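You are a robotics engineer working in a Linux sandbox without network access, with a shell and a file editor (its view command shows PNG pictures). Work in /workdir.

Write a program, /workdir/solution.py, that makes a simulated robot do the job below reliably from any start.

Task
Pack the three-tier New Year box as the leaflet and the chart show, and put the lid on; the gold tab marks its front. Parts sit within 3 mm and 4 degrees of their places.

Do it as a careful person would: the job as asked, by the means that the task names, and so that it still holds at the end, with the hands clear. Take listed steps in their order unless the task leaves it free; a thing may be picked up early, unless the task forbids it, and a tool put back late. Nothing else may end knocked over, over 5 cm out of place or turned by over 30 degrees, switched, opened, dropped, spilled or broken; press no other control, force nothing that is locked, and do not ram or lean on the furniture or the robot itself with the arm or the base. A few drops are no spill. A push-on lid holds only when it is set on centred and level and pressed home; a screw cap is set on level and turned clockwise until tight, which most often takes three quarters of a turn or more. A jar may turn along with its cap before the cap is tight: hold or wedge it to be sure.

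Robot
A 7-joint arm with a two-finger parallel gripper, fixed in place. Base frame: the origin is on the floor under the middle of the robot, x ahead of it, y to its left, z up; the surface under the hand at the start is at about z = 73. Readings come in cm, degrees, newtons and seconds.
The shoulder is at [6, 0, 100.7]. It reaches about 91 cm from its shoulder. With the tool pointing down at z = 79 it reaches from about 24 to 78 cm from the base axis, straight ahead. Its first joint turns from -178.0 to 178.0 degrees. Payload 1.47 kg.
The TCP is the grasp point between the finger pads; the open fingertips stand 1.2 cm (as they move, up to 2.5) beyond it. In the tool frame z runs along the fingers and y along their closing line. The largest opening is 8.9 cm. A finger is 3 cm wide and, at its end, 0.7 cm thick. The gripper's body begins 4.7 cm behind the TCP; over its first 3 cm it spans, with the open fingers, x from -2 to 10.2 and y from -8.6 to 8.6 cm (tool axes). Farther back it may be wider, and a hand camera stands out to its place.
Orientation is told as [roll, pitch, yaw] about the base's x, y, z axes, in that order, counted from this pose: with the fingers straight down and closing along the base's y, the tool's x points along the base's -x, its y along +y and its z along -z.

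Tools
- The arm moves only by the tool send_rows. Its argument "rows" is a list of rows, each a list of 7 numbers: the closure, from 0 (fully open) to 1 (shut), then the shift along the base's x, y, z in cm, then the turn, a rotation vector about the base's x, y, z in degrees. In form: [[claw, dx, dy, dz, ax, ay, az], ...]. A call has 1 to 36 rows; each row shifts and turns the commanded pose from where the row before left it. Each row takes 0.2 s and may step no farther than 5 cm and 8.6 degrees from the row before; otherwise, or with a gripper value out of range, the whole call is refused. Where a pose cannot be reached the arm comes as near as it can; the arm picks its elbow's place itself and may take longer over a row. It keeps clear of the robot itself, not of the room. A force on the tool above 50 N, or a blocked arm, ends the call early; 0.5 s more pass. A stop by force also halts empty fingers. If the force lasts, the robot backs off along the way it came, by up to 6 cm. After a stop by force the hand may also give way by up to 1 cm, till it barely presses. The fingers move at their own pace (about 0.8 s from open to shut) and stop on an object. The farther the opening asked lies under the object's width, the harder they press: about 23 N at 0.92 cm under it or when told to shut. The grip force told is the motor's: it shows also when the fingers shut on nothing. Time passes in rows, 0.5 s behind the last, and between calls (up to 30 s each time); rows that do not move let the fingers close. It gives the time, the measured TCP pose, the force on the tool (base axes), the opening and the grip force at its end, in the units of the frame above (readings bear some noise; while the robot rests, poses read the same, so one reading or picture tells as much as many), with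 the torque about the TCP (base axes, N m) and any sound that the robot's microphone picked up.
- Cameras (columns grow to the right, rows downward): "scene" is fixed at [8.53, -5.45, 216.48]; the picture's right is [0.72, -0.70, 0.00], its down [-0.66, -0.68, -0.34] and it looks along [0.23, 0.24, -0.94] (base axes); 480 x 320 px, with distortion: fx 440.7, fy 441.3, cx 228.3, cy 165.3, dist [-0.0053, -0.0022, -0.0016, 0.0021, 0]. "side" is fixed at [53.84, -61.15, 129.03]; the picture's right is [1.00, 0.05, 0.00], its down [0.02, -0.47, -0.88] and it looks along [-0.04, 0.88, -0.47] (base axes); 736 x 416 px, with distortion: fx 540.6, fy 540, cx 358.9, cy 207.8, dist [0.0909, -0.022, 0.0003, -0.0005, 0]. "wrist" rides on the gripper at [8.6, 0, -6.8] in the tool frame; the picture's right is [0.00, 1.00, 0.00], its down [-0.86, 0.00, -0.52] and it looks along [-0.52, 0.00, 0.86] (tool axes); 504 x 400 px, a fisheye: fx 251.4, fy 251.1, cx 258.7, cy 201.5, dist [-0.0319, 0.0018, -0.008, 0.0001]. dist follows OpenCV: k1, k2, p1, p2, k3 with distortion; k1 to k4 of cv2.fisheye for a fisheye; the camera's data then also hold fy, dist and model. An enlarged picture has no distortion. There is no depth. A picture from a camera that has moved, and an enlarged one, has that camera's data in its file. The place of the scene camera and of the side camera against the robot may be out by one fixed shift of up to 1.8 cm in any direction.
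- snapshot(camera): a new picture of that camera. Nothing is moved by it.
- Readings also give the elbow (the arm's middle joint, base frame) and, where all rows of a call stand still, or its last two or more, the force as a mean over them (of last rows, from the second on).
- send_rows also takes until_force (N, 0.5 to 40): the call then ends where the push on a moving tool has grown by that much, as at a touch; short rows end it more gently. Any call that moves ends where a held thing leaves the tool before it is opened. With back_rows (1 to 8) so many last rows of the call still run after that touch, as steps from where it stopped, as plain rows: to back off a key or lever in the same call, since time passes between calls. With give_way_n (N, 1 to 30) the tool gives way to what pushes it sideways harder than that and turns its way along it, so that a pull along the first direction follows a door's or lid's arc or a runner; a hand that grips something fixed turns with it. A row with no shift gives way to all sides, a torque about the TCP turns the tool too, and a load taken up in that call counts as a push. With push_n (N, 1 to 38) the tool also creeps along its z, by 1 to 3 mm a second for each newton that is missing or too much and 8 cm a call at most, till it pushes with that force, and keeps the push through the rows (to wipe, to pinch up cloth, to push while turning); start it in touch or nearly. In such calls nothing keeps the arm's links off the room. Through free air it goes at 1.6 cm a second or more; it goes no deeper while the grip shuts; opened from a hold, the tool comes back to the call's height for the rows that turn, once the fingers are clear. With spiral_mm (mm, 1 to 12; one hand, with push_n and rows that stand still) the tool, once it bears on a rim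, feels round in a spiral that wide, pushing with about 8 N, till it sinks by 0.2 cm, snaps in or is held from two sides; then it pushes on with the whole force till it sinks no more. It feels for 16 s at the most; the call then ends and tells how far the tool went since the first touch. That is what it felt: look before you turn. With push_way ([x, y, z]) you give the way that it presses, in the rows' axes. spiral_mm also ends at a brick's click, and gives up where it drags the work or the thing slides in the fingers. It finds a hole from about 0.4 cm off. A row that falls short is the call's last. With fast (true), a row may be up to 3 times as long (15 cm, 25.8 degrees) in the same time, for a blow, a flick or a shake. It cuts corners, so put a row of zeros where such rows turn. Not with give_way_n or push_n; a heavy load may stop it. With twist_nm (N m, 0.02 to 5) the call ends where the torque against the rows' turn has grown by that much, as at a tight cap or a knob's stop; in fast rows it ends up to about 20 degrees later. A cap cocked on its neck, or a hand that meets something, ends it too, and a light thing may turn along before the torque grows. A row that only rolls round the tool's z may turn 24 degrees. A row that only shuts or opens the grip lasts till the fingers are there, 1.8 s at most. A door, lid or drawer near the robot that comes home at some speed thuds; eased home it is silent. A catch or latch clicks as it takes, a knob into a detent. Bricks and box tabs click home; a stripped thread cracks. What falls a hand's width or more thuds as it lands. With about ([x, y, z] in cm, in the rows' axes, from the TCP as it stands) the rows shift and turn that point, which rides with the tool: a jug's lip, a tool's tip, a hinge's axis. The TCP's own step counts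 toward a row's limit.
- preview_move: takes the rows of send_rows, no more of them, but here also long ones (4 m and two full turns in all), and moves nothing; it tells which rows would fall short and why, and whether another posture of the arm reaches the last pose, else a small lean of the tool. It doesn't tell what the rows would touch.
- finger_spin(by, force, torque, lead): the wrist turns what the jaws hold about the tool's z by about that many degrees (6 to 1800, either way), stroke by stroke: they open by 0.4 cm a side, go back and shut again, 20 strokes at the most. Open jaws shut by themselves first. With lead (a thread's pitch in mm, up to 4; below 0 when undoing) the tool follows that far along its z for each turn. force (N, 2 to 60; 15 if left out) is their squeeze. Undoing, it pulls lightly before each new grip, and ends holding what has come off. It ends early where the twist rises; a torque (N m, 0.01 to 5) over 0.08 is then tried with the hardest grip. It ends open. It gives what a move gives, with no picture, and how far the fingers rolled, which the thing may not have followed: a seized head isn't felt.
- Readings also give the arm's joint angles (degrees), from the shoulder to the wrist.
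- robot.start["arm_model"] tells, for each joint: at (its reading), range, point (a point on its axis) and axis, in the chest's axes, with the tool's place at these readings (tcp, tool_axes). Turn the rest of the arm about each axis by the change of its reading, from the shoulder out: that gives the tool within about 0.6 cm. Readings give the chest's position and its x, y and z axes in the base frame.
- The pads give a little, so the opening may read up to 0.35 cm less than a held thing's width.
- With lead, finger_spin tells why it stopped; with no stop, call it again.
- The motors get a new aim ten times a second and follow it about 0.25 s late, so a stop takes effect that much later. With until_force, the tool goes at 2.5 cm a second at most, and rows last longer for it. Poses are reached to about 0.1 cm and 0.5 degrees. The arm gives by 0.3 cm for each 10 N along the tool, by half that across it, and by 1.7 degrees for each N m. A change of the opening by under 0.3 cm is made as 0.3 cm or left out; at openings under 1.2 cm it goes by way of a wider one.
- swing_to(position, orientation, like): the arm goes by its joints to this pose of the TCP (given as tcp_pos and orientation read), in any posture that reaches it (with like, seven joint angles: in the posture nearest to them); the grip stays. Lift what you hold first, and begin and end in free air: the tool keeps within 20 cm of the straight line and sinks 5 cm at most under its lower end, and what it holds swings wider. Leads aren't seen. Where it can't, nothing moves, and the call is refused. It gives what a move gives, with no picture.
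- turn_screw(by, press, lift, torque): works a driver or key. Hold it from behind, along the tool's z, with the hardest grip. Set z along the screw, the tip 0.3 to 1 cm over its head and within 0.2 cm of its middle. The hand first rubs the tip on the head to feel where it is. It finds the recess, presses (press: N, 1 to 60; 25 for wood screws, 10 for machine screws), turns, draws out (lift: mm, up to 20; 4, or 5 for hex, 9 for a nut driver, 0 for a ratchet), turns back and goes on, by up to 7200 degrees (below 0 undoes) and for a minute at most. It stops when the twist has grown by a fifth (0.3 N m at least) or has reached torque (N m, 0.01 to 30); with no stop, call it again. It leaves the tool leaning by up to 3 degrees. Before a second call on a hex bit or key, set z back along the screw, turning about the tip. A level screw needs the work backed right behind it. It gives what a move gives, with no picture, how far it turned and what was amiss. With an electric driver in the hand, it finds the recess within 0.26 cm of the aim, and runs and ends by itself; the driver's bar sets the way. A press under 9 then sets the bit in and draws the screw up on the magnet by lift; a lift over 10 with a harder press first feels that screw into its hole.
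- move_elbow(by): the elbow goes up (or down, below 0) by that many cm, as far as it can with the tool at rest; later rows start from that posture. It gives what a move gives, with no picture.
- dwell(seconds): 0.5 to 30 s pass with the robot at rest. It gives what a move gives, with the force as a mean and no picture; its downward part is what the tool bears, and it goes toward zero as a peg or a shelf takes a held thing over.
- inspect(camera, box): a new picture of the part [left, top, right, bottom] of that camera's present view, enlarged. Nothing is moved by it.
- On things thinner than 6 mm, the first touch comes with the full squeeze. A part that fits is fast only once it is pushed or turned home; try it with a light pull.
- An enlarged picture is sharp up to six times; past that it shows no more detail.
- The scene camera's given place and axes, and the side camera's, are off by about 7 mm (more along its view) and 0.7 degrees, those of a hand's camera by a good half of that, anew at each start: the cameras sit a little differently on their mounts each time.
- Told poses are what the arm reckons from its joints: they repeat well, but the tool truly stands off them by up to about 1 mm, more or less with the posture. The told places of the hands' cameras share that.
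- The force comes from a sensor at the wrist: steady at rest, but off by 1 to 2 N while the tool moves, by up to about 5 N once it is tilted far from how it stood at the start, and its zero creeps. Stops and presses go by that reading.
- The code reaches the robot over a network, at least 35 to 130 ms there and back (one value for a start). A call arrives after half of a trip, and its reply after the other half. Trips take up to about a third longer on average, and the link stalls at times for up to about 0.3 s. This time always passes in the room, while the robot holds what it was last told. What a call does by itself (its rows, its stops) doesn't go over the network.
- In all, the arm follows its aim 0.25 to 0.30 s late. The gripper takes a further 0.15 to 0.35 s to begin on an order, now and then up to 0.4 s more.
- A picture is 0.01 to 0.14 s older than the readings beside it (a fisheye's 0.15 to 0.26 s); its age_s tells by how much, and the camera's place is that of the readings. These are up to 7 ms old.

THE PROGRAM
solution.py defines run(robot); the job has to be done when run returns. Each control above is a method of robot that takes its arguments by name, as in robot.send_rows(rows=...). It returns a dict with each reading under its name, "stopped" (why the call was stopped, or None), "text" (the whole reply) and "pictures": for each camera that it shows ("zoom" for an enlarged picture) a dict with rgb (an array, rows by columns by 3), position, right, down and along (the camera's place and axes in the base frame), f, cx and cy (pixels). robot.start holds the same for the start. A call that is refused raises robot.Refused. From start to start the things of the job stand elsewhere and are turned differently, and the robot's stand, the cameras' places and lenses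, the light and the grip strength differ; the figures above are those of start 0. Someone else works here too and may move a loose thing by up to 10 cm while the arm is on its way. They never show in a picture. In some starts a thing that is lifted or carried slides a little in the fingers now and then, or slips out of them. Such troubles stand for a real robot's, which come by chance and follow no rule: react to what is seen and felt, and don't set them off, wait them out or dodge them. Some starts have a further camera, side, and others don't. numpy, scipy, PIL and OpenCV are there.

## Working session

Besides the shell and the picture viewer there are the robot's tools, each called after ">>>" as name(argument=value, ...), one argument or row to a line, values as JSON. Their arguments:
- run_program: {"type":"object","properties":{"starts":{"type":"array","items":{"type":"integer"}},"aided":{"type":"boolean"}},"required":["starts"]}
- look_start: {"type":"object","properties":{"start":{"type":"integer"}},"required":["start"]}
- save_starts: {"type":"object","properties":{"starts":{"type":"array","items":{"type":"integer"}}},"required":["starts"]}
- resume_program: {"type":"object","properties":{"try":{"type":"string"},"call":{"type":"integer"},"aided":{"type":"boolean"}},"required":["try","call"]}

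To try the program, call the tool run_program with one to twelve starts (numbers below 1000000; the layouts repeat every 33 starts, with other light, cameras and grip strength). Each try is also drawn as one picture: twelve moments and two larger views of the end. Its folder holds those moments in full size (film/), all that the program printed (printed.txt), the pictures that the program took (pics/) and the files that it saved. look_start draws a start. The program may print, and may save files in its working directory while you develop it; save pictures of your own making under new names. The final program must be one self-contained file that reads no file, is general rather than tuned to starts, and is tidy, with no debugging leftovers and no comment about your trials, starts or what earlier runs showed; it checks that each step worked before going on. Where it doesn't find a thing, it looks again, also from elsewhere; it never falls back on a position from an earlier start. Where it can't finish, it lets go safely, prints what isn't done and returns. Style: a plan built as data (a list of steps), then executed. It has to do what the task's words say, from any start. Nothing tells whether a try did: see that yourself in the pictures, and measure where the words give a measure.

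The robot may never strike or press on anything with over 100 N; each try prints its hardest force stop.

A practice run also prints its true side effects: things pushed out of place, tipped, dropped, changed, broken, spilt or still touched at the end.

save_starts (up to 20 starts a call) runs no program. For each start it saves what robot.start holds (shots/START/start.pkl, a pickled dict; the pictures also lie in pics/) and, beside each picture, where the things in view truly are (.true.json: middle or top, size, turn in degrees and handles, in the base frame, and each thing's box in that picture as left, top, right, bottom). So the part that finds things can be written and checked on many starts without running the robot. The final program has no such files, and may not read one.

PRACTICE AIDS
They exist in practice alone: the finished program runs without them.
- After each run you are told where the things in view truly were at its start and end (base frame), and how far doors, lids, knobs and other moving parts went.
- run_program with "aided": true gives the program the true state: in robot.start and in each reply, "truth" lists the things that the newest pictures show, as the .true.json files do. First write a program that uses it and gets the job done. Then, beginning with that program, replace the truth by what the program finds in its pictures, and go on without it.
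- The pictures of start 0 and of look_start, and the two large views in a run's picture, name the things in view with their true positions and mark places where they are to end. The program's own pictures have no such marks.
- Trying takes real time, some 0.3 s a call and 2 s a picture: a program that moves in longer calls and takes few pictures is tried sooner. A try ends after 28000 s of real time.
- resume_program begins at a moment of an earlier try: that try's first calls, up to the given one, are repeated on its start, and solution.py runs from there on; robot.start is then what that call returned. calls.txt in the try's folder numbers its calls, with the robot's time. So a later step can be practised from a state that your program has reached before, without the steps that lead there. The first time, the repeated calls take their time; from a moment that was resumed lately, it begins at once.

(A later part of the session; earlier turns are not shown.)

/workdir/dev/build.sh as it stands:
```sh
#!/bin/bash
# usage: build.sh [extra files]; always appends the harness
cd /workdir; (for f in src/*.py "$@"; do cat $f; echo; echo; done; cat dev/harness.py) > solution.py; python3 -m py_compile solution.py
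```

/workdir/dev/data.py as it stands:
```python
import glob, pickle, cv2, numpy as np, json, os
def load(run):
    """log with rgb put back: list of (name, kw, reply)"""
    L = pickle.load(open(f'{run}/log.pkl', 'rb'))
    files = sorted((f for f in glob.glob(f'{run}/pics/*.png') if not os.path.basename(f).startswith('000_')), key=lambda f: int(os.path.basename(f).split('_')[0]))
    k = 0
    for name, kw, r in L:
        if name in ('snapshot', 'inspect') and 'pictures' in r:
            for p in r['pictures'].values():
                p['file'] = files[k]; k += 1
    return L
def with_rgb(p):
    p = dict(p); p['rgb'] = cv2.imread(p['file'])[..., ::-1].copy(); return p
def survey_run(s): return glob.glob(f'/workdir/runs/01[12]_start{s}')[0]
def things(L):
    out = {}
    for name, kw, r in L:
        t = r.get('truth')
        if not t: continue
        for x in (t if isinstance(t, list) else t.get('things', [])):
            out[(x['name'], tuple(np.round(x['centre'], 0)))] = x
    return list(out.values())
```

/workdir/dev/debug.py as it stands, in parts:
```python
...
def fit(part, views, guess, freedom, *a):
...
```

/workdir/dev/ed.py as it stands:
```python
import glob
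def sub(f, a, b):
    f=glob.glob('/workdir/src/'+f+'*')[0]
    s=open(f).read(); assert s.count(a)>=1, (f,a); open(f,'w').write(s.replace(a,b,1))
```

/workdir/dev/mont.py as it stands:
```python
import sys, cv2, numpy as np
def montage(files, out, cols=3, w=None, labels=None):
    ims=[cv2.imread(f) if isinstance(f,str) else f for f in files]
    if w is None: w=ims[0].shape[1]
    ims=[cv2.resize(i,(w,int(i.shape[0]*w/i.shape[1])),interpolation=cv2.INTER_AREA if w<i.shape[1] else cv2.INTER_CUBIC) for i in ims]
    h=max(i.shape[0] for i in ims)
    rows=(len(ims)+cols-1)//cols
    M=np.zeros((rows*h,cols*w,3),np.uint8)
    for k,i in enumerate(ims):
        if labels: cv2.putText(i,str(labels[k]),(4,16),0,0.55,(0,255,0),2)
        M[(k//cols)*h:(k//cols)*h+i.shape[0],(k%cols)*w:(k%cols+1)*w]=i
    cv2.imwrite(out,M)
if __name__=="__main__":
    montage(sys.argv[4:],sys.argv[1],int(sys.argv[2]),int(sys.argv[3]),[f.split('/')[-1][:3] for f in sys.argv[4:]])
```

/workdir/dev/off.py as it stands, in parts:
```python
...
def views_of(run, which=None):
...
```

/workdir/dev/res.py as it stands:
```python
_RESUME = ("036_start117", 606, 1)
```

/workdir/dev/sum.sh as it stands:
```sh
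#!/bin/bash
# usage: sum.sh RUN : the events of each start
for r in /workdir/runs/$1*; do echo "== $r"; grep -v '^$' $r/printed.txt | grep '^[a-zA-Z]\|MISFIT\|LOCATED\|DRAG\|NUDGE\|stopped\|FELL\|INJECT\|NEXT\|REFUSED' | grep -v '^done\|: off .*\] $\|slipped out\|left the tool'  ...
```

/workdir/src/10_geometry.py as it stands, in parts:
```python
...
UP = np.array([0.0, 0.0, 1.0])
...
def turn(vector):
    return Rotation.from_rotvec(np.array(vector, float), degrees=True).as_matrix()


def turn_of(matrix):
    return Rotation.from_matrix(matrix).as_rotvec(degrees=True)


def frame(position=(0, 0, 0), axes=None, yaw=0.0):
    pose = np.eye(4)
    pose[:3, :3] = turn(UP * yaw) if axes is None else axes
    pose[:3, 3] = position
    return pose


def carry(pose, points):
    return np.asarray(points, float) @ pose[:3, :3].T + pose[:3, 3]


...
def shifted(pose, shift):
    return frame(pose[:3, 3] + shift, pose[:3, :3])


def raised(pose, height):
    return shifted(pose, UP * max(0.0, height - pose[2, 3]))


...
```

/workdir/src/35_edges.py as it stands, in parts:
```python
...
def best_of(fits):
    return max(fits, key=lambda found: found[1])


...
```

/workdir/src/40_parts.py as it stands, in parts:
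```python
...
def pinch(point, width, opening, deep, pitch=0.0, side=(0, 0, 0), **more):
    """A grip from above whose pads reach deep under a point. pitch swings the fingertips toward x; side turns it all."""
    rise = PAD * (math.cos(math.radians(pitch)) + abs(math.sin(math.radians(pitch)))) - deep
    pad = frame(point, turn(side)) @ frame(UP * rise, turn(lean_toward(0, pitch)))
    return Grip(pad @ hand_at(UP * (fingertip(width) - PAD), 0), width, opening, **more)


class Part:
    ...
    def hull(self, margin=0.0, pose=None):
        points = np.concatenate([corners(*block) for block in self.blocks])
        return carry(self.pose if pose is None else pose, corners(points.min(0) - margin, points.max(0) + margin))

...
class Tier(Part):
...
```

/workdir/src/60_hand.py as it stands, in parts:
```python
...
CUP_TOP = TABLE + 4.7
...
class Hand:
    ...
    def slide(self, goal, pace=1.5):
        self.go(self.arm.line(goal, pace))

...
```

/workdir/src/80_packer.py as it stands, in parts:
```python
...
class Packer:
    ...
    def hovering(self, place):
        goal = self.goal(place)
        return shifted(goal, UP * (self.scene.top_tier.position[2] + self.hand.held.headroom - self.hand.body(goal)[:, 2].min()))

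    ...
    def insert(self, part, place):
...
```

View /workdir/view/m.png

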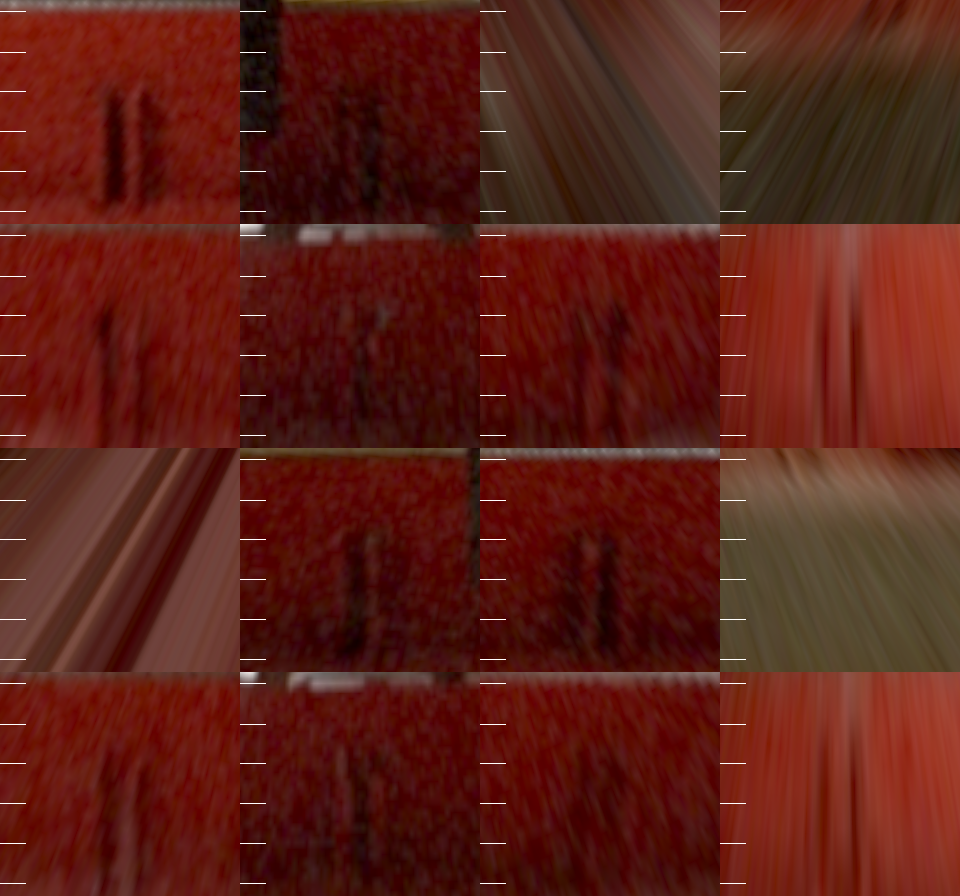

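```bash
cd /workdir; cat > dev/t75.py <<'E'
from off import *
np.set_printoptions(precision=2,suppress=True,linewidth=220)
for run in ['/workdir/runs/038_start113','/workdir/runs/036_start113','/workdir/runs/018_start35','/workdir/runs/018_start41','/workdir/runs/036_start119','/workdir/runs/036_start110']:
    L=load(run); ks=[k for k,(n,kw,r) in enumerate(L) if any(e[0]=='see_held' and e[1]=='Tier' for e in r.get('dbg',[]))]
    V,L=views_of(run,set(ks))
    for k,(n,kw,r) in enumerate(L):
        if 'camera_error' in r: V[0].camera.error=r['camera_error']
    for v in V:
        e=[e for e in L[v.call][2]['dbg'] if e[0]=='see_held'][0]
        p=Tier(e[2],e[3])
        t=min([x for x in L[v.call][2].get('truth') or [] if 'lacquer tier' in x['name']],key=lambda x:np.linalg.norm(x['centre']-p.middle))
        out=[]; side=np.sign(carry(np.linalg.inv(e[3]),v.hand[:3,3])[1])
        for down in (0,0.6,1.2):
            g=e[3]@frame((0,side*7.55,-0.6*down),turn((side*3*down,0,0)))@frame((0,-side*7.55,0))
            pose,sup=fit(p,[v],g,(0.2,0.2,0.5,3,3,1))
            d=(t['centre']-p.hull(pose=pose).mean(0))@v.hand[:3,:3]
            out.append(f'{d} t{turn_of(pose[:3,:3]@e[3][:3,:3].T)@v.hand[:3,:3]} s{sup:.2f}')
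        print(run[-12:],v.call,t['tilt'],' | '.join(out))
E
cd dev; python3 t75.py
```

```text
038_start113 8 4 [-0.31  0.01  0.99] t[ 0.06 -0.62 -0.09] s0.53 | [-0.26 -0.14  0.19] t[-2.5  -0.44 -0.22] s0.54 | [-0.22 -0.22 -0.35] t[-3.95 -0.57 -0.29] s0.56
038_start113 26 5 [0.07 0.11 1.56] t[ 0.46 -0.51  0.13] s0.70 | [ 0.11 -0.04  0.8 ] t[-2.02  0.29 -0.11] s0.54 | [ 0.22 -0.23  0.02] t[-5.02  0.04 -0.42] s1.00
036_start113 273 2 [0.04 0.01 0.9 ] t[ 0.27 -0.42  0.07] s0.57 | [ 0.12 -0.15  0.08] t[-2.51 -0.01 -0.2 ] s0.99 | [ 0.13 -0.13  0.04] t[-2.21 -0.05 -0.18] s1.00
036_start113 291 3 [ 0.23 -0.05  0.9 ] t[0.31 0.11 0.01] s0.57 | [ 0.07 -0.14 -0.01] t[-0.94  3.91 -0.2 ] s1.00 | [ 0.08 -0.13 -0.03] t[-0.84  3.86 -0.17] s1.00
036_start113 309 1 [0.07 0.02 1.07] t[ 0.41 -0.34 -0.09] s0.57 | [ 0.09 -0.12  0.11] t[-1.93  0.99 -0.28] s1.00 | [ 0.1  -0.11  0.07] t[-1.71  0.94 -0.27] s1.00
036_start113 317 1 [-0.02 -0.06  1.1 ] t[ 0.07 -0.02  0.06] s0.57 | [ 0.07 -0.19  0.12] t[-2.08  0.31 -0.15] s1.00 | [ 0.08 -0.18  0.09] t[-1.84  0.27 -0.14] s1.00
036_start113 371 1 [0.02 0.03 0.01] t[ 2.24 -0.26 -0.21] s1.00 | [ 0.04  0.01 -0.03] t[ 2.02 -0.39 -0.24] s1.00 | [ 0.08  0.13 -0.88] t[ 4.12  0.66 -0.01] s0.50
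036_start113 523 1 [ 0.07 -0.11  0.02] t[-1.72 -0.19 -0.07] s1.00 | [ 0.08 -0.09 -0.02] t[-1.44 -0.26 -0.05] s1.00 | [ 0.1  -0.2  -0.71] t[-3.13  0.66 -0.22] s0.51
/018_start35 258 1 [ 0.03 -0.07  0.06] t[-0.64 -0.19  0.1 ] s1.00 | [ 0.04 -0.05  0.01] t[-0.36 -0.27  0.13] s0.99 | [ 0.12 -0.2  -0.98] t[-2.89  1.22 -0.25] s0.50
/018_start35 454 2 [-0.09 -0.1   0.84] t[ 1.17 -0.23 -0.13] s0.54 | [0.01 0.05 0.14] t[3.47 0.1  0.23] s0.94 | [0.03 0.01 0.07] t[3.04 0.07 0.17] s0.94
/018_start35 470 2 [-0.11 -0.11  0.8 ] t[ 0.84  0.1  -0.02] s0.54 | [-0.01  0.05  0.09] t[3.18 0.43 0.39] s0.93 | [0.01 0.02 0.02] t[2.76 0.4  0.32] s0.93
/018_start35 486 2 [-0.06 -0.12  0.75] t[1.13 0.17 0.17] s0.55 | [0.04 0.   0.11] t[2.92 0.45 0.48] s0.94 | [ 0.05 -0.03  0.04] t[2.5  0.42 0.41] s0.94
/018_start35 502 3 [0.22 0.04 0.99] t[0.96 0.21 0.18] s0.53 | [0.05 0.13 0.21] t[2.01 4.13 0.53] s0.86 | [0.06 0.1  0.15] t[1.61 4.14 0.45] s0.86
/018_start41 247 1 [0.15 0.02 0.  ] t[-1.19 -0.19 -0.01] s1.00 | [ 0.17  0.05 -0.06] t[-0.96 -0.46 -0.01] s1.00 | [ 0.19 -0.06 -0.89] t[-3.86  0.02 -0.1 ] s0.52
/018_start41 368 2 [ 0.01 -0.13  0.54] t[ 0.36 -0.38 -0.36] s0.59 | [ 0.01 -0.01  0.02] t[ 2.06  0.18 -0.27] s0.86 | [ 0.04  0.14 -0.63] t[ 4.13  0.23 -0.2 ] s0.55
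/018_start41 384 2 [ 0.03 -0.2   0.57] t[ 0.26 -0.31 -0.  ] s0.59 | [ 0.01 -0.06 -0.04] t[2.29 0.53 0.1 ] s0.86 | [ 0.02 -0.09 -0.12] t[1.72 0.5  0.06] s0.86
/018_start41 400 1 [ 0.05 -0.12  0.58] t[ 0.25 -0.27 -0.01] s0.59 | [0.03 0.   0.02] t[2.1  0.56 0.09] s0.86 | [ 0.07  0.15 -0.64] t[4.03 0.34 0.17] s0.55
/018_start41 416 1 [ 0.03 -0.11  0.59] t[ 0.22 -0.28  0.09] s0.59 | [0.01 0.02 0.01] t[2.09 0.57 0.18] s0.86 | [ 0.01 -0.01 -0.07] t[1.51 0.54 0.14] s0.86
/018_start41 441 1 [-0.02 -0.05 -0.07] t[ 1.13  0.02 -0.35] s0.86 | [-0.01 -0.07 -0.15] t[ 0.64 -0.1  -0.38] s0.86 | [ 0.06  0.29 -1.46] t[ 5.8  -0.1  -0.18] s0.55
036_start119 313 1 [ 0.16 -0.03  0.04] t[ 0.51 -1.92 -0.35] s0.95 | [ 0.18 -0.05 -0.01] t[ 0.27 -2.02 -0.39] s0.95 | [ 0.11  0.15 -0.79] t[3.13 0.91 0.18] s0.49
036_start119 485 1 [ 0.15 -0.04  0.11] t[ 0.68 -1.85 -0.07] s0.97 | [ 0.17 -0.07  0.06] t[ 0.35 -1.93 -0.12] s0.97 | [ 0.1   0.12 -0.75] t[3.02 1.12 0.41] s0.49
036_start110 240 1 [ 0.08 -0.05  0.03] t[-0.61 -0.28 -0.1 ] s1.00 | [ 0.09 -0.03 -0.01] t[-0.31 -0.32 -0.06] s1.00 | [ 0.17 -0.16 -0.96] t[-2.27  0.92 -0.33] s0.49
036_start110 406 1 [ 0.2 -0.1  0.1] t[ 0.66 -2.18 -0.  ] s0.94 | [ 0.21 -0.12  0.06] t[ 0.42 -2.28 -0.03] s0.95 | [ 0.17  0.04 -0.89] t[3.09 0.68 0.42] s0.49
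```

```bash
cd /workdir/dev; cat > e91.py <<'E'
from ed import sub
sub('40_parts','''    grips = [pinch((0, y, 0), 0.5, 2.4, 1.55) for y in (7.55, -7.55)]
    parting, play, headroom = 1.6, (0.2, 0.2, 0.4, 2, 1.5, 1), 2.1
''','''    grips = [pinch((2.4, y, 0), 0.5, 2.4, 3.0) for y in (7.55, -7.55)]  # beside the ribs in the middle of the wall
    parting, play, headroom = 1.6, (0.2, 0.2, 0.5, 2, 3, 1), 2.1
''')
sub('40_parts','''        pose, support = fit(self, [view], self.pose, self.play)
        lower, better = fit(self, [view], shifted(self.pose, -0.6 * UP), self.play)
        return (lower, better) if better > support + 0.08 else (pose, support)
''','''        fits = [fit(self, [view], shifted(self.pose, -UP * down), self.play) for down in (0, 0.6, 1.2)]
        return next(found for found in fits if found[1] > best_of(fits)[1] - 0.08)
''')
sub('60_hand','''        self.held = self.in_hand = self.grip = None
''','''        self.held = self.in_hand = self.grip = self.headroom = None
''')
sub('60_hand','(CUP_TOP, self.held.headroom)','(CUP_TOP, self.headroom)')
sub('60_hand','''        self.held, self.grip, self.in_hand = part, grip, np.linalg.inv(self.pose) @ pose
''','''        self.held, self.grip, self.in_hand, self.headroom = part, grip, np.linalg.inv(self.pose) @ pose, part.headroom
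''')
sub('80_packer','self.hand.held.headroom','self.hand.headroom')
sub('80_packer','''            hand.slide(raised(hand.pose, self.hovering(place)[2, 3]), 0.5)
''','''            hand.headroom += 1.2  # it may hang lower than it seems
            hand.slide(raised(hand.pose, self.hovering(place)[2, 3]), 0.5)
''')
E
python3 e91.py; cd ..; echo '_RESUME = ("036_start113", 265, 1)' > dev/res.py; dev/build.sh dev/debug.py dev/res.py dev/state.py
```

```text
(no output)
```

>>> resume_program(
  try="036_start113",
  call=265,
  aided=true,
)

```text
start 113: the program ran to its end; ended at 542 s after 17 calls; force stops 0; side effects: none; picture: runs/040_start113/film.png
truly, at the start (base frame, cm): footed bottom tier middle [51.7, -4.3, 76.5], turned -92.0 degrees; lacquer tier middle [35.1, 17.1, 75.9], turned -91.0 degrees; lacquer tier middle [56.0, 18.3, 75.9], turned -76.0 degrees; lacquer lid middle [57.7, 41.2, 74.6], turned 167.0 degrees; long divider middle [44.3, 37.9, 75.6], turned -87.0 degrees; long divider middle [41.3, 37.8, 75.6], turned -87.0 degrees; long divider middle [38.3, 37.6, 75.6], turned -87.0 degrees; long divider middle [35.3, 37.4, 75.6], turned -87.0 degrees; long divider middle [32.3, 37.3, 75.6], turned -87.0 degrees; short divider middle [29.3, 37.3, 75.6], turned -87.0 degrees; taro cup middle [50.3, -28.8, 75.8], turned 14.0 degrees; carrot cup middle [68.1, -18.3, 74.8], turned -72.0 degrees; lotus root cup middle [35.5, -21.1, 75.8], turned 99.0 degrees; kelp roll cup middle [66.0, -45.0, 74.8], turned 51.0 degrees; black bean cup middle [33.1, -5.1, 74.8], turned -59.0 degrees; chestnut cup middle [28.5, -16.0, 74.8], turned 164.0 degrees
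truly, at the end (base frame, cm): footed bottom tier middle [51.7, -4.3, 76.5], turned -92.0 degrees; lacquer tier middle [52.2, -4.3, 82.3], turned -92.0 degrees; lacquer tier middle [56.0, 18.3, 75.9], turned -76.0 degrees; lacquer lid middle [57.7, 41.2, 74.6], turned 167.0 degrees; long divider middle [52.1, -4.3, 76.9], turned 88.0 degrees; long divider middle [41.2, 37.8, 75.6], turned -87.0 degrees; long divider middle [38.3, 37.6, 75.6], turned -87.0 degrees; long divider middle [52.1, -4.3, 76.9], turned 178.0 degrees; long divider middle [32.3, 37.3, 75.6], turned -87.0 degrees; short divider middle [29.3, 37.3, 75.6], turned -87.0 degrees; taro cup middle [56.0, -0.8, 76.9], turned 93.0 degrees; lotus root cup middle [48.5, -0.5, 76.9], turned 172.0 degrees; kelp roll cup middle [48.3, -8.1, 76.9], turned 49.0 degrees; black bean cup middle [33.1, -5.1, 74.8], turned -59.0 degrees; chestnut cup middle [28.5, -16.0, 74.8], turned 164.0 degrees; green bean cup middle [52.9, -40.8, 75.8], turned -133.0 degrees
```

```bash
cd /workdir; grep -v '^$' runs/040_start113/printed.txt | cut -c1-170 | head -40; cat > dev/tiers.py <<'E'
import sys; sys.path.insert(0,'/workdir/dev')
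from data import *
L=load('/workdir/runs/'+sys.argv[1])
for k,(n,kw,r) in enumerate(L):
    T=r.get('truth') or []
    if n in('snapshot','inspect') : print(k,[(x['name'][:8],x['centre'],x['yaw'],x['tilt']) for x in T if 'tier' in x['name']])
E
python3 dev/tiers.py 040_start113
```

```text
done: load
   [0] STATE step middle tier on
   [3] refine Tier middle tier: at [35.05 17.01 78.78] yaw -0.9 tilt 0.3 d [ 0.01 -0.05 -0.02] sup 1.00
   [4] lower f4.0: 0.01 over; side [0.06 0.05] [0.08 0.26 0.33] F [-0.1, -0.2, 0.1] roll 18 
   [8] see_held middle tier: at [48.62 -4.33 87.59] yaw -1.73 d [-0.14 -0.08 -0.28] [-0.89 -2.34  0.22] sup 1.00
   [8] see_held middle tier: at [48.59 -4.3  87.52] yaw -1.97 d [-0.17 -0.05  0.25] [-0.48 -2.43 -0.01] sup 1.00
   [8] see_held middle tier: at [49.17 -4.25 87.1 ] yaw -2.64 d [0.41 0.01 0.43] [ 1.82 -0.72 -0.66] sup 0.72
   [10] lower f3.0: 0.62 over; side [0.03 0.03] [ 0.04 -0.41 -0.14] F [0.0, -1.3, -1.9] roll -11 STOP
   [11] lower f6.0: 0.77 over; side [-0.04 -0.03] [-0.1  0.1 -0. ] F [0.1, -0.9, -2.2] roll -12 STOP
   [15] refine Tier middle tier: at [52.07 -4.39 85.2 ] yaw -2.2 tilt 1.0 d [0.03 0.05 0.  ] sup 0.99
middle tier: off [0.03 0.05 0.  ] turn [ 0.8 -0.6 -0.2] 
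done: middle tier on
real time 24 s, cpu 1 s, 18 calls
2 [('footed b', [51.7, -4.3, 76.5], -92.0, 0), ('lacquer ', [35.1, 17.1, 75.9], -91.0, 0), ('lacquer ', [56.0, 18.3, 75.9], -76.0, 0)]
3 [('footed b', [51.7, -4.3, 76.5], -92.0, 0), ('lacquer ', [35.1, 17.1, 75.9], -91.0, 0), ('lacquer ', [56.0, 18.3, 75.9], -76.0, 0)]
8 [('footed b', [51.7, -4.3, 76.5], -92.0, 0), ('lacquer ', [48.9, -4.2, 84.7], -92.0, 3), ('lacquer ', [56.0, 18.3, 75.9], -76.0, 0)]
15 [('footed b', [51.7, -4.3, 76.5], -92.0, 0), ('lacquer ', [52.2, -4.3, 82.3], -92.0, 0), ('lacquer ', [56.0, 18.3, 75.9], -76.0, 0)]
```

```bash
cd /workdir; dev/build.sh dev/debug.py dev/state.py
```

```text
(no output)
```

>>> run_program(
  starts=[120,121,132,133,134,135,136,137],
  aided=true,
)

```text
start 120: the program ran to its end; ended at 1113 s after 561 calls; force stops 0; side effects: none; picture: runs/041_start120/film.png
truly, at the start (base frame, cm): footed bottom tier middle [56.7, 12.6, 76.5], turned -89.0 degrees; lacquer tier middle [43.0, 31.4, 75.9], turned -93.0 degrees; lacquer tier middle [62.0, 31.4, 75.9], turned -89.0 degrees; lacquer lid middle [60.3, 52.7, 74.6], turned -93.0 degrees; long divider middle [48.3, 51.4, 75.6], turned -95.0 degrees; long divider middle [45.3, 51.6, 75.6], turned -95.0 degrees; long divider middle [42.3, 51.9, 75.6], turned -95.0 degrees; long divider middle [39.3, 52.1, 75.6], turned -95.0 degrees; long divider middle [36.3, 52.3, 75.6], turned -95.0 degrees; short divider middle [33.3, 52.8, 75.6], turned -95.0 degrees; taro cup middle [61.1, -17.3, 75.8], turned 159.0 degrees; carrot cup middle [72.5, -9.7, 74.8], turned -174.0 degrees; lotus root cup middle [37.2, 11.2, 74.8], turned 72.0 degrees; kelp roll cup middle [57.2, -43.5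, 74.8], turned -19.0 degrees; black bean cup middle [35.5, -0.9, 74.8], turned 95.0 degrees; chestnut cup middle [33.9, -21.6, 74.8], turned -130.0 degrees
truly, at the end (base frame, cm): footed bottom tier middle [56.7, 12.7, 76.5], turned -89.0 degrees; lacquer tier middle [57.0, 12.8, 87.5], turned -179.0 degrees; lacquer tier middle [57.1, 12.8, 82.3], turned -89.0 degrees; lacquer lid middle [57.0, 12.8, 91.4], turned -179.0 degrees; long divider middle [57.0, 12.7, 76.9], turned -89.0 degrees; long divider middle [57.0, 12.8, 87.3], turned -89.0 degrees; long divider middle [57.1, 12.8, 82.1], turned -89.0 degrees; long divider middle [57.1, 12.7, 76.9], turned -179.0 degrees; long divider middle [57.1, 12.8, 82.1], turned -179.0 degrees; short divider middle [53.8, 12.7, 87.3], turned 1.0 degrees; taro cup middle [60.7, 16.5, 76.9], turned -144.0 degrees; carrot cup middle [60.9, 9.1, 76.9], turned -169.0 degrees; lotus root cup middle [53.4, 16.4, 76.9], turned 102.0 degrees; kelp roll cup middle [53.5, 8.9, 76.9], turned 102.0 degrees; black bean cup middle [60.8, 16.7, 82.1], turned 140.0 degrees; chestnut cup middle [60.9, 9.1, 82.1], turned -33.0 degrees

start 121: the program ran to its end; ended at 1144 s after 557 calls; force stops 0; side effects: none; picture: runs/041_start121/film.png
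truly, at the start (base frame, cm): footed bottom tier middle [39.2, 33.6, 76.5], turned -46.0 degrees; lacquer tier middle [18.6, 41.2, 75.9], turned -45.0 degrees; lacquer tier middle [33.4, 55.8, 75.9], turned -44.0 degrees; lacquer lid middle [17.6, 69.1, 74.6], turned -34.0 degrees; long divider middle [11.4, 57.8, 75.6], turned -48.0 degrees; long divider middle [9.1, 55.8, 75.6], turned -48.0 degrees; long divider middle [6.9, 53.8, 75.6], turned -48.0 degrees; long divider middle [4.7, 51.8, 75.6], turned -48.0 degrees; long divider middle [2.4, 49.8, 75.6], turned -48.0 degrees; short divider middle [0.1, 47.9, 75.6], turned -48.0 degrees; taro cup middle [72.5, 26.6, 74.8], turned 21.0 degrees; carrot cup middle [59.4, 40.0, 74.8], turned -123.0 degrees; lotus root cup middle [70.4, -8.7, 74.8], turned 50.0 degrees; kelp roll cup middle [78.6, 15.1, 75.5], turned -100.0 degrees; black bean cup middle [27.9, 24.1, 74.8], turned 29.0 degrees; chestnut cup middle [78.3, -1.2, 74.8], turned -118.0 degrees
truly, at the end (base frame, cm): footed bottom tier middle [39.2, 33.6, 76.5], turned -46.0 degrees; lacquer tier middle [39.5, 34.0, 82.3], turned -136.0 degrees; lacquer tier middle [39.4, 34.0, 87.5], turned -46.0 degrees; lacquer lid middle [39.5, 33.9, 91.4], turned -46.0 degrees; long divider middle [39.5, 33.9, 76.9], turned -46.0 degrees; long divider middle [39.4, 34.0, 87.3], turned -46.0 degrees; long divider middle [39.5, 33.9, 82.1], turned -46.0 degrees; long divider middle [39.5, 33.9, 76.9], turned -136.0 degrees; long divider middle [39.5, 34.0, 82.1], turned -136.0 degrees; short divider middle [37.1, 31.8, 87.3], turned 44.0 degrees; taro cup middle [39.6, 39.3, 76.9], turned 123.0 degrees; carrot cup middle [44.9, 33.8, 76.9], turned -125.0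 degrees; lotus root cup middle [34.3, 34.0, 76.9], turned 154.0 degrees; kelp roll cup middle [39.5, 28.6, 76.9], turned -148.0 degrees; black bean cup middle [39.6, 39.4, 82.1], turned 106.0 degrees; chestnut cup middle [44.9, 33.8, 82.1], turned -135.0 degrees

start 132: the program ran to its end; ended at 1165 s after 576 calls; force stops 0; side effects: none; picture: runs/041_start132/film.png
truly, at the start (base frame, cm): footed bottom tier middle [45.3, 32.3, 76.5], turned 129.0 degrees; lacquer tier middle [24.7, 42.2, 75.9], turned -49.0 degrees; lacquer tier middle [41.5, 57.5, 75.9], turned -44.0 degrees; lacquer lid middle [28.1, 74.2, 74.6], turned -29.0 degrees; long divider middle [17.4, 59.7, 75.6], turned -49.0 degrees; long divider middle [15.2, 57.7, 75.6], turned -49.0 degrees; long divider middle [12.9, 55.7, 75.6], turned -49.0 degrees; long divider middle [10.7, 53.7, 75.6], turned -49.0 degrees; long divider middle [8.4, 51.7, 75.6], turned -49.0 degrees; short divider middle [6.0, 49.9, 75.6], turned -49.0 degrees; taro cup middle [82.1, 7.2, 75.8], turned -40.0 degrees; carrot cup middle [74.9, 15.1, 75.8], turned -50.0 degrees; lotus root cup middle [40.8, 11.1, 74.8], turned 72.0 degrees; kelp roll cup middle [79.7, 0.5, 75.4], turned 147.0 degrees; black bean cup middle [33.3, 22.6, 74.8], turned -164.0 degrees; chestnut cup middle [71.0, 33.3, 74.8], turned 170.0 degrees
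truly, at the end (base frame, cm): footed bottom tier middle [45.3, 32.3, 76.5], turned 129.0 degrees; lacquer tier middle [45.0, 32.1, 82.3], turned -141.0 degrees; lacquer tier middle [45.0, 32.2, 87.5], turned -51.0 degrees; lacquer lid middle [45.0, 32.3, 91.4], turned -51.0 degrees; long divider middle [44.9, 32.0, 76.9], turned -51.0 degrees; long divider middle [45.0, 32.3, 87.3], turned -52.0 degrees; long divider middle [45.0, 32.1, 82.1], turned -52.0 degrees; long divider middle [44.9, 32.0, 76.9], turned -142.0 degrees; long divider middle [45.0, 32.1, 82.1], turned -142.0 degrees; short divider middle [47.5, 34.2, 87.3], turned -142.0 degrees; taro cup middle [44.5, 26.8, 76.9], turned -107.0 degrees; carrot cup middle [39.8, 32.7, 76.9], turned 22.0 degrees; lotus root cup middle [50.2, 31.4, 76.9], turned 51.0 degrees; kelp roll cup middle [45.6, 37.5, 76.9], turned -107.0 degrees; black bean cup middle [44.6, 26.8, 82.1], turned 9.0 degrees; chestnut cup middle [39.8, 32.8, 82.1], turned -153.0 degrees

start 133: the program ran to its end; ended at 1020 s after 510 calls; force stops 0; side effects: none; picture: runs/041_start133/film.png
truly, at the start (base frame, cm): footed bottom tier middle [51.4, 0.7, 76.5], turned -86.0 degrees; lacquer tier middle [41.7, 20.9, 75.9], turned -80.0 degrees; lacquer tier middle [63.7, 23.5, 75.9], turned 167.0 degrees; lacquer lid middle [62.1, 49.1, 74.6], turned 116.0 degrees; long divider middle [48.9, 41.6, 75.6], turned -90.0 degrees; long divider middle [45.9, 41.6, 75.6], turned -90.0 degrees; long divider middle [42.9, 41.6, 75.6], turned -90.0 degrees; long divider middle [39.9, 41.6, 75.6], turned -90.0 degrees; long divider middle [36.9, 41.5, 75.6], turned -90.0 degrees; short divider middle [33.9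, 41.7, 75.6], turned -90.0 degrees; taro cup middle [36.4, -36.7, 74.8], turned 2.0 degrees; carrot cup middle [73.3, -23.3, 74.8], turned 3.0 degrees; lotus root cup middle [52.1, -15.6, 75.8], turned 16.0 degrees; kelp roll cup middle [60.4, -43.8, 75.8], turned 40.0 degrees; black bean cup middle [34.1, -17.4, 74.8], turned 35.0 degrees; chestnut cup middle [36.5, -1.6, 74.8], turned 79.0 degrees
truly, at the end (base frame, cm): footed bottom tier middle [51.5, 0.7, 76.5], turned -86.0 degrees; lacquer tier middle [51.9, 0.7, 82.3], turned -86.0 degrees; lacquer tier middle [51.8, 0.6, 87.5], turned -176.0 degrees; lacquer lid middle [51.9, 0.7, 91.4], turned 94.0 degrees; long divider middle [51.9, 0.8, 76.9], turned 94.0 degrees; long divider middle [51.9, 0.7, 87.3], turned 94.0 degrees; long divider middle [51.9, 0.7, 82.1], turned 94.0 degrees; long divider middle [51.9, 0.8, 76.9], turned -176.0 degrees; long divider middle [51.9, 0.7, 82.1], turned -176.0 degrees; short divider middle [48.7, 0.4, 87.3], turned 4.0 degrees; taro cup middle [55.4, 4.8, 76.9], turned 108.0 degrees; carrot cup middle [56.0, -2.9, 76.9], turned 22.0 degrees; lotus root cup middle [47.9, 4.2, 76.9], turned 80.0 degrees; kelp roll cup middle [48.5, -3.4, 76.9], turned 44.0 degrees; black bean cup middle [55.4, 4.7, 82.1], turned 114.0 degrees; chestnut cup middle [55.9, -2.9, 82.1], turned 173.0 degrees

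start 134: the program ran to its end; ended at 1115 s after 546 calls; force stops 0; side effects: none; picture: runs/041_start134/film.png
truly, at the start (base frame, cm): footed bottom tier middle [44.4, 39.6, 76.5], turned -45.0 degrees; lacquer tier middle [22.1, 44.8, 75.9], turned -45.0 degrees; lacquer tier middle [38.0, 59.9, 75.9], turned -44.0 degrees; lacquer lid middle [22.4, 73.7, 74.6], turned -39.0 degrees; long divider middle [14.2, 62.9, 75.6], turned -48.0 degrees; long divider middle [11.9, 60.9, 75.6], turned -48.0 degrees; long divider middle [9.7, 58.9, 75.6], turned -48.0 degrees; long divider middle [7.4, 56.9, 75.6], turned -48.0 degrees; long divider middle [5.2, 54.9, 75.6], turned -48.0 degrees; short divider middle [2.8, 53.1, 75.6], turned -48.0 degrees; taro cup middle [84.3, 24.0, 74.8], turned -25.0 degrees; carrot cup middle [62.8, 45.4, 74.8], turned 20.0 degrees; lotus root cup middle [69.6, 26.3, 75.8], turned 138.0 degrees; kelp roll cup middle [62.0, 21.3, 75.8], turned -179.0 degrees; black bean cup middle [37.9, 23.8, 74.8], turned -123.0 degrees; chestnut cup middle [45.7, 12.2, 74.8], turned -163.0 degrees
truly, at the end (base frame, cm): footed bottom tier middle [44.4, 39.7, 76.5], turned -45.0 degrees; lacquer tier middle [44.6, 40.0, 82.3], turned -45.0 degrees; lacquer tier middle [44.5, 40.0, 87.5], turned -135.0 degrees; lacquer lid middle [44.6, 40.0, 91.4], turned -45.0 degrees; long divider middle [44.7, 40.0, 76.9], turned -45.0 degrees; long divider middle [44.6, 39.9, 87.3], turned -45.0 degrees; long divider middle [44.6, 40.0, 82.1], turned -45.0 degrees; long divider middle [44.7, 40.0, 76.9], turned -135.0 degrees; long divider middle [44.6, 40.0, 82.1], turned -135.0 degrees; short divider middle [42.4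, 37.7, 87.3], turned 45.0 degrees; taro cup middle [44.7, 45.5, 76.9], turned 66.0 degrees; carrot cup middle [50.0, 39.9, 76.9], turned -11.0 degrees; lotus root cup middle [39.4, 40.1, 76.9], turned -147.0 degrees; kelp roll cup middle [44.8, 34.7, 76.9], turned 166.0 degrees; black bean cup middle [44.6, 45.3, 82.1], turned -48.0 degrees; chestnut cup middle [50.0, 40.0, 82.1], turned -179.0 degrees

start 135: the program ran to its end; ended at 1163 s after 573 calls; force stops 0; side effects: none; picture: runs/041_start135/film.png
truly, at the start (base frame, cm): footed bottom tier middle [56.5, 2.2, 76.5], turned -94.0 degrees; lacquer tier middle [47.3, 21.0, 75.9], turned -90.0 degrees; lacquer tier middle [66.3, 22.1, 75.9], turned -88.0 degrees; lacquer lid middle [67.0, 41.8, 74.6], turned -97.0 degrees; long divider middle [54.4, 37.9, 75.6], turned -94.0 degrees; long divider middle [51.4, 38.1, 75.6], turned -94.0 degrees; long divider middle [48.4, 38.4, 75.6], turned -94.0 degrees; long divider middle [45.4, 38.6, 75.6], turned -94.0 degrees; long divider middle [42.4, 38.8, 75.6], turned -94.0 degrees; short divider middle [39.5, 39.2, 75.6], turned -94.0 degrees; taro cup middle [57.6, -53.8, 74.8], turned -161.0 degrees; carrot cup middle [40.2, -9.1, 74.8], turned 60.0 degrees; lotus root cup middle [53.9, -33.2, 75.8], turned 126.0 degrees; kelp roll cup middle [68.5, -23.6, 75.8], turned 64.0 degrees; black bean cup middle [57.4, -12.3, 75.8], turned -77.0 degrees; chestnut cup middle [74.3, 10.2, 74.8], turned 92.0 degrees
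truly, at the end (base frame, cm): footed bottom tier middle [56.5, 2.3, 76.5], turned -94.0 degrees; lacquer tier middle [57.0, 2.4, 87.5], turned 176.0 degrees; lacquer tier middle [56.9, 2.3, 82.3], turned -94.0 degrees; lacquer lid middle [57.0, 2.5, 91.4], turned -94.0 degrees; long divider middle [56.9, 2.3, 76.9], turned -94.0 degrees; long divider middle [57.0, 2.4, 87.3], turned -94.0 degrees; long divider middle [56.9, 2.4, 82.1], turned -94.0 degrees; long divider middle [56.9, 2.3, 76.9], turned 176.0 degrees; long divider middle [56.9, 2.4, 82.1], turned 176.0 degrees; short divider middle [53.9, 2.7, 87.3], turned -4.0 degrees; taro cup middle [61.0, 5.8, 76.9], turned -81.0 degrees; carrot cup middle [60.5, -1.7, 76.9], turned 116.0 degrees; lotus root cup middle [53.5, 6.3, 76.9], turned -163.0 degrees; kelp roll cup middle [53.0, -1.0, 76.9], turned 120.0 degrees; black bean cup middle [61.1, 5.8, 82.1], turned 24.0 degrees; chestnut cup middle [60.6, -1.6, 82.1], turned 88.0 degrees

start 136: the program ran to its end; ended at 1277 s after 625 calls; force stops 0; side effects: none; picture: runs/041_start136/film.png
truly, at the start (base frame, cm): footed bottom tier middle [55.0, 5.7, 76.5], turned -88.0 degrees; lacquer tier middle [40.9, 25.7, 75.9], turned -5.0 degrees; lacquer tier middle [62.7, 25.5, 75.9], turned -11.0 degrees; lacquer lid middle [62.9, 48.9, 74.6], turned -84.0 degrees; long divider middle [49.9, 43.4, 75.6], turned -88.0 degrees; long divider middle [46.9, 43.3, 75.6], turned -88.0 degrees; long divider middle [43.9, 43.2, 75.6], turned -88.0 degrees; long divider middle [40.9, 43.1, 75.6], turned -88.0 degrees; long divider middle [37.9, 43.0, 75.6], turned -88.0 degrees; short divider middle [34.9, 43.1, 75.6],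 turned -88.0 degrees; taro cup middle [63.1, -33.9, 75.8], turned -42.0 degrees; carrot cup middle [38.9, 0.0, 74.8], turned -22.0 degrees; lotus root cup middle [51.2, -16.0, 75.8], turned 82.0 degrees; kelp roll cup middle [35.3, -34.4, 74.8], turned -100.0 degrees; black bean cup middle [51.1, -7.7, 75.8], turned -6.0 degrees; chestnut cup middle [69.7, 4.6, 74.8], turned 109.0 degrees
truly, at the end (base frame, cm): footed bottom tier middle [55.0, 5.8, 76.5], turned -88.0 degrees; lacquer tier middle [55.4, 5.9, 87.5], turned 2.0 degrees; lacquer tier middle [55.4, 5.9, 82.3], turned 2.0 degrees; lacquer lid middle [55.4, 6.0, 91.4], turned -88.0 degrees; long divider middle [55.4, 5.8, 76.9], turned -88.0 degrees; long divider middle [55.4, 5.9, 87.3], turned -88.0 degrees; long divider middle [55.4, 5.9, 82.1], turned -88.0 degrees; long divider middle [55.3, 5.8, 76.9], turned -178.0 degrees; long divider middle [55.4, 5.9, 82.1], turned -178.0 degrees; short divider middle [52.2, 5.7, 87.3], turned 2.0 degrees; taro cup middle [59.1, 9.7, 76.9], turned 25.0 degrees; carrot cup middle [59.3, 2.3, 76.9], turned 25.0 degrees; lotus root cup middle [51.6, 9.4, 76.9], turned 154.0 degrees; kelp roll cup middle [51.9, 1.9, 76.9], turned -8.0 degrees; black bean cup middle [59.1, 9.8, 82.1], turned 102.0 degrees; green bean cup middle [51.6, 9.5, 82.1], turned -97.0 degrees

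start 137: the program ran to its end; ended at 1029 s after 515 calls; force stops 0; side effects: none; picture: runs/041_start137/film.png
truly, at the start (base frame, cm): footed bottom tier middle [50.9, 1.8, 76.5], turned -84.0 degrees; lacquer tier middle [42.3, 21.0, 75.9], turned -90.0 degrees; lacquer tier middle [60.7, 21.2, 75.9], turned -88.0 degrees; lacquer lid middle [60.4, 39.4, 74.6], turned -90.0 degrees; long divider middle [49.0, 39.6, 75.6], turned -84.0 degrees; long divider middle [46.0, 39.3, 75.6], turned -84.0 degrees; long divider middle [43.0, 39.0, 75.6], turned -84.0 degrees; long divider middle [40.1, 38.6, 75.6], turned -84.0 degrees; long divider middle [37.1, 38.3, 75.6], turned -84.0 degrees; short divider middle [34.1, 38.2, 75.6], turned -84.0 degrees; taro cup middle [57.9, -39.8, 75.8], turned -110.0 degrees; carrot cup middle [64.3, -15.3, 75.8], turned 78.0 degrees; lotus root cup middle [38.4, -43.6, 75.4], turned -41.0 degrees; kelp roll cup middle [70.4, -22.3, 74.8], turned 177.0 degrees; black bean cup middle [56.0, -18.3, 75.8], turned -149.0 degrees; chestnut cup middle [70.3, -1.8, 74.8], turned -176.0 degrees
truly, at the end (base frame, cm): footed bottom tier middle [50.9, 1.7, 76.5], turned -84.0 degrees; lacquer tier middle [51.3, 1.7, 82.3], turned -174.0 degrees; lacquer tier middle [51.3, 1.6, 87.5], turned -84.0 degrees; lacquer lid middle [51.2, 1.6, 91.4], turned -85.0 degrees; long divider middle [51.3, 1.8, 76.9], turned 95.0 degrees; long divider middle [51.3, 1.7, 87.3], turned 96.0 degrees; long divider middle [51.4, 1.8, 82.1], turned 96.0 degrees; long divider middle [51.3, 1.8, 76.9], turned -174.0 degrees; long divider middle [51.4, 1.7, 82.1], turned -174.0 degrees; short divider middle [48.1,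 1.3, 87.3], turned 6.0 degrees; taro cup middle [54.7, 5.9, 76.9], turned -30.0 degrees; carrot cup middle [55.4, -1.7, 76.9], turned 54.0 degrees; lotus root cup middle [47.3, 5.2, 76.9], turned 13.0 degrees; kelp roll cup middle [48.1, -2.4, 76.9], turned -162.0 degrees; black bean cup middle [54.8, 5.8, 82.1], turned -83.0 degrees; chestnut cup middle [55.5, -1.7, 82.1], turned 144.0 degrees
```

```bash
cd /workdir; dev/sum.sh 041 150
```

```text
== /workdir/runs/041_start120
   [104] LOCATED green bean middle [ 62.97 -37.7   75.35] up [ 1.  0. -0.] score 0.60 truth None
carrot: the fingers did not get hold of the carrot
   [244] NEXT green bean: w 4.55 open 7.0 pick [ 62.6  -38.17  76.65] up [-0.33 -0.26 -0.91] -> place [ 56.57 -28.47  76.47] up [ 0.74  0.   -0.67] pa
lid: the lid is not where it was
real time 1320 s, cpu 87 s, 562 calls
== /workdir/runs/041_start121
   [173] NEXT kelp roll: w 4.55 open 7.0 pick [78.45 15.2  77.1 ] up [ 0.07  0.14 -0.99] -> place [55.78 12.75 76.33] up [ 0.5   0.   -0.87] part up [
   [218] NEXT chestnut: w 4.55 open 7.0 pick [77.97 -1.18 76.65] up [ 0.17  0.   -0.98] -> place [56.25 12.75 76.56] up [ 0.17  0.   -0.98] part up [0
   [236] NEXT egg roll: w 4.55 open 7.0 pick [62.16 -7.7  77.22] up [ 0.27  0.   -0.96] -> place [47.47 16.37 76.56] up [-0.17  0.   -0.98] part up [0
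   [278] FELL BACK second lower divider True
black bean: the black bean is not where it was
real time 1313 s, cpu 68 s, 558 calls
== /workdir/runs/041_start132
   [117] NEXT taro: w 4.55 open 7.0 pick [81.74  7.04 77.54] up [ 0.34  0.   -0.94] -> place [62.51 12.75 76.47] up [ 0.34  0.   -0.94] part up [0. 0.
   [188] NEXT kelp roll: w 4.55 open 7.0 pick [79.7   0.64 77.25] up [ 0.09 -0.04 -1.  ] -> place [62.51 12.75 76.47] up [ 0.34  0.   -0.94] part up [
   [236] NEXT prawn tray: w 4.6 open 7.0 pick [65.25 -3.44 77.07] up [-0.11 -0.15 -0.98] -> place [64.5  17.5  76.18] up [ 0.  0. -1.] part up [0. 0. 
   [252] NEXT prawn tray: w 4.6 open 7.0 pick [65.18 -3.56 77.07] up [-0.11 -0.15 -0.98] -> place [64.5  17.5  76.18] up [ 0.  0. -1.] part up [0. 0. 
   [270] NEXT chestnut: w 4.55 open 7.0 pick [70.67 33.34 76.61] up [ 0.17  0.   -0.98] -> place [67.03  8.87 76.56] up [ 0.17  0.   -0.98] part up [0
   [288] NEXT salmon roe: w 4.55 open 7.0 pick [82.64 23.24 76.3 ] up [ 0.5   0.   -0.87] -> place [59.39  8.13 76.33] up [ 0.5   0.   -0.87] part up 
real time 1357 s, cpu 79 s, 577 calls
== /workdir/runs/041_start133
taro: the taro is not where it was
   [222] NEXT salmon roe: w 4.55 open 7.0 pick [ 71.68 -31.12  76.61] up [ 0.17  0.   -0.98] -> place [ 48.28 -23.38  76.56] up [ 0.17  0.   -0.98] pa
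real time 1166 s, cpu 55 s, 511 calls
== /workdir/runs/041_start134
   [117] NEXT taro: w 4.55 open 7.0 pick [83.49 23.72 76.25] up [ 0.5   0.   -0.87] -> place [30.39 28.13 76.33] up [ 0.5   0.   -0.87] part up [0. 0.
   [150] NEXT carrot: w 4.55 open 7.0 pick [62.61 45.12 76.57] up [ 0.17  0.   -0.98] -> place [30.63 28.53 76.56] up [ 0.17  0.   -0.98] part up [0. 
   [235] NEXT green bean: w 4.55 open 7.0 pick [83.96  1.52 76.48] up [ 0.34  0.   -0.94] -> place [59.82 29.25 76.47] up [ 0.34  0.   -0.94] part up 
   [253] NEXT egg roll: w 4.55 open 7.0 pick [50.99 26.44 77.68] up [ 0.  0. -1.] -> place [30.75 28.75 76.59] up [ 0.  0. -1.] part up [0. 0. 1.]
real time 1314 s, cpu 72 s, 547 calls
== /workdir/runs/041_start135
   [129] NEXT taro: w 4.55 open 7.0 pick [ 57.32 -53.65  76.59] up [ 0.17  0.   -0.98] -> place [ 54.28 -23.88  76.56] up [ 0.17  0.   -0.98] part up 
prawn tray: the prawn tray is not where it was
   [249] NEXT black bean: w 4.55 open 7.0 pick [ 57.4  -12.35  77.64] up [ 0.  0. -1.] -> place [ 54.5  -24.    76.59] up [ 0.  0. -1.] part up [0. 0.
   [267] NEXT green bean: w 4.55 open 7.0 pick [ 77.92 -39.69  76.26] up [ 0.5   0.   -0.87] -> place [ 61.53 -19.    76.33] up [ 0.5   0.   -0.87] pa
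   [285] NEXT egg roll: w 4.55 open 7.0 pick [ 64.28 -41.62  77.49] up [ 0.17  0.   -0.98] -> place [41.03  6.38 76.56] up [ 0.17  0.   -0.98] part up
real time 1345 s, cpu 79 s, 574 calls
== /workdir/runs/041_start136
taro: the taro is not where it was
   [237] NEXT black bean: w 4.55 open 7.0 pick [51.18 -7.66 77.66] up [ 0.  0. -1.] -> place [ 49.5  -25.25  76.59] up [ 0.  0. -1.] part up [0. 0. 1.
   [255] NEXT chestnut: w 4.55 open 7.0 pick [69.79  4.62 76.68] up [ 0.  0. -1.] -> place [ 58.25 -26.5   76.59] up [ 0.  0. -1.] part up [0. 0. 1.]
   [455] FELL BACK short divider True
   [477] LOCATED short divider middle [36.4  43.27 75.05] up [-0.  1. -0.] score 0.38 truth ([36.4, 43.1, 75.0], 90)
   [477] NEXT short divider: w 3.6 open 5.0 pick [36.29 45.92 78.22] up [-0.57 -0.   -0.82] -> place [59.57  2.5  92.36] up [ 0.78  0.   -0.63] part u
   [490] NEXT short divider: w 0.4 open 3.0 pick [62.92 -0.06 93.78] up [-0.57  0.07 -0.82] -> place [ 52.51 -22.68  77.54] up [ 0.82 -0.   -0.57] par
   [510] FELL BACK short divider True
   [552] NEXT fish cake: w 4.55 open 7.0 pick [ 67.35 -10.95  77.09] up [-0.27 -0.   -0.96] -> place [ 49.5  -25.25  76.59] up [ 0.  0. -1.] part up [
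real time 1433 s, cpu 100 s, 626 calls
== /workdir/runs/041_start137
   [159] NEXT lotus root: w 4.55 open 7.0 pick [ 37.96 -43.52  77.16] up [ 0.21  0.02 -0.98] -> place [ 49.47 -27.12  76.56] up [-0.17  0.   -0.98] pa
   [223] NEXT salmon roe: w 4.55 open 7.0 pick [ 72.99 -45.05  76.27] up [ 0.5   0.   -0.87] -> place [ 48.63 -26.64  76.33] up [ 0.5   0.   -0.87] pa
real time 1189 s, cpu 58 s, 516 calls
```

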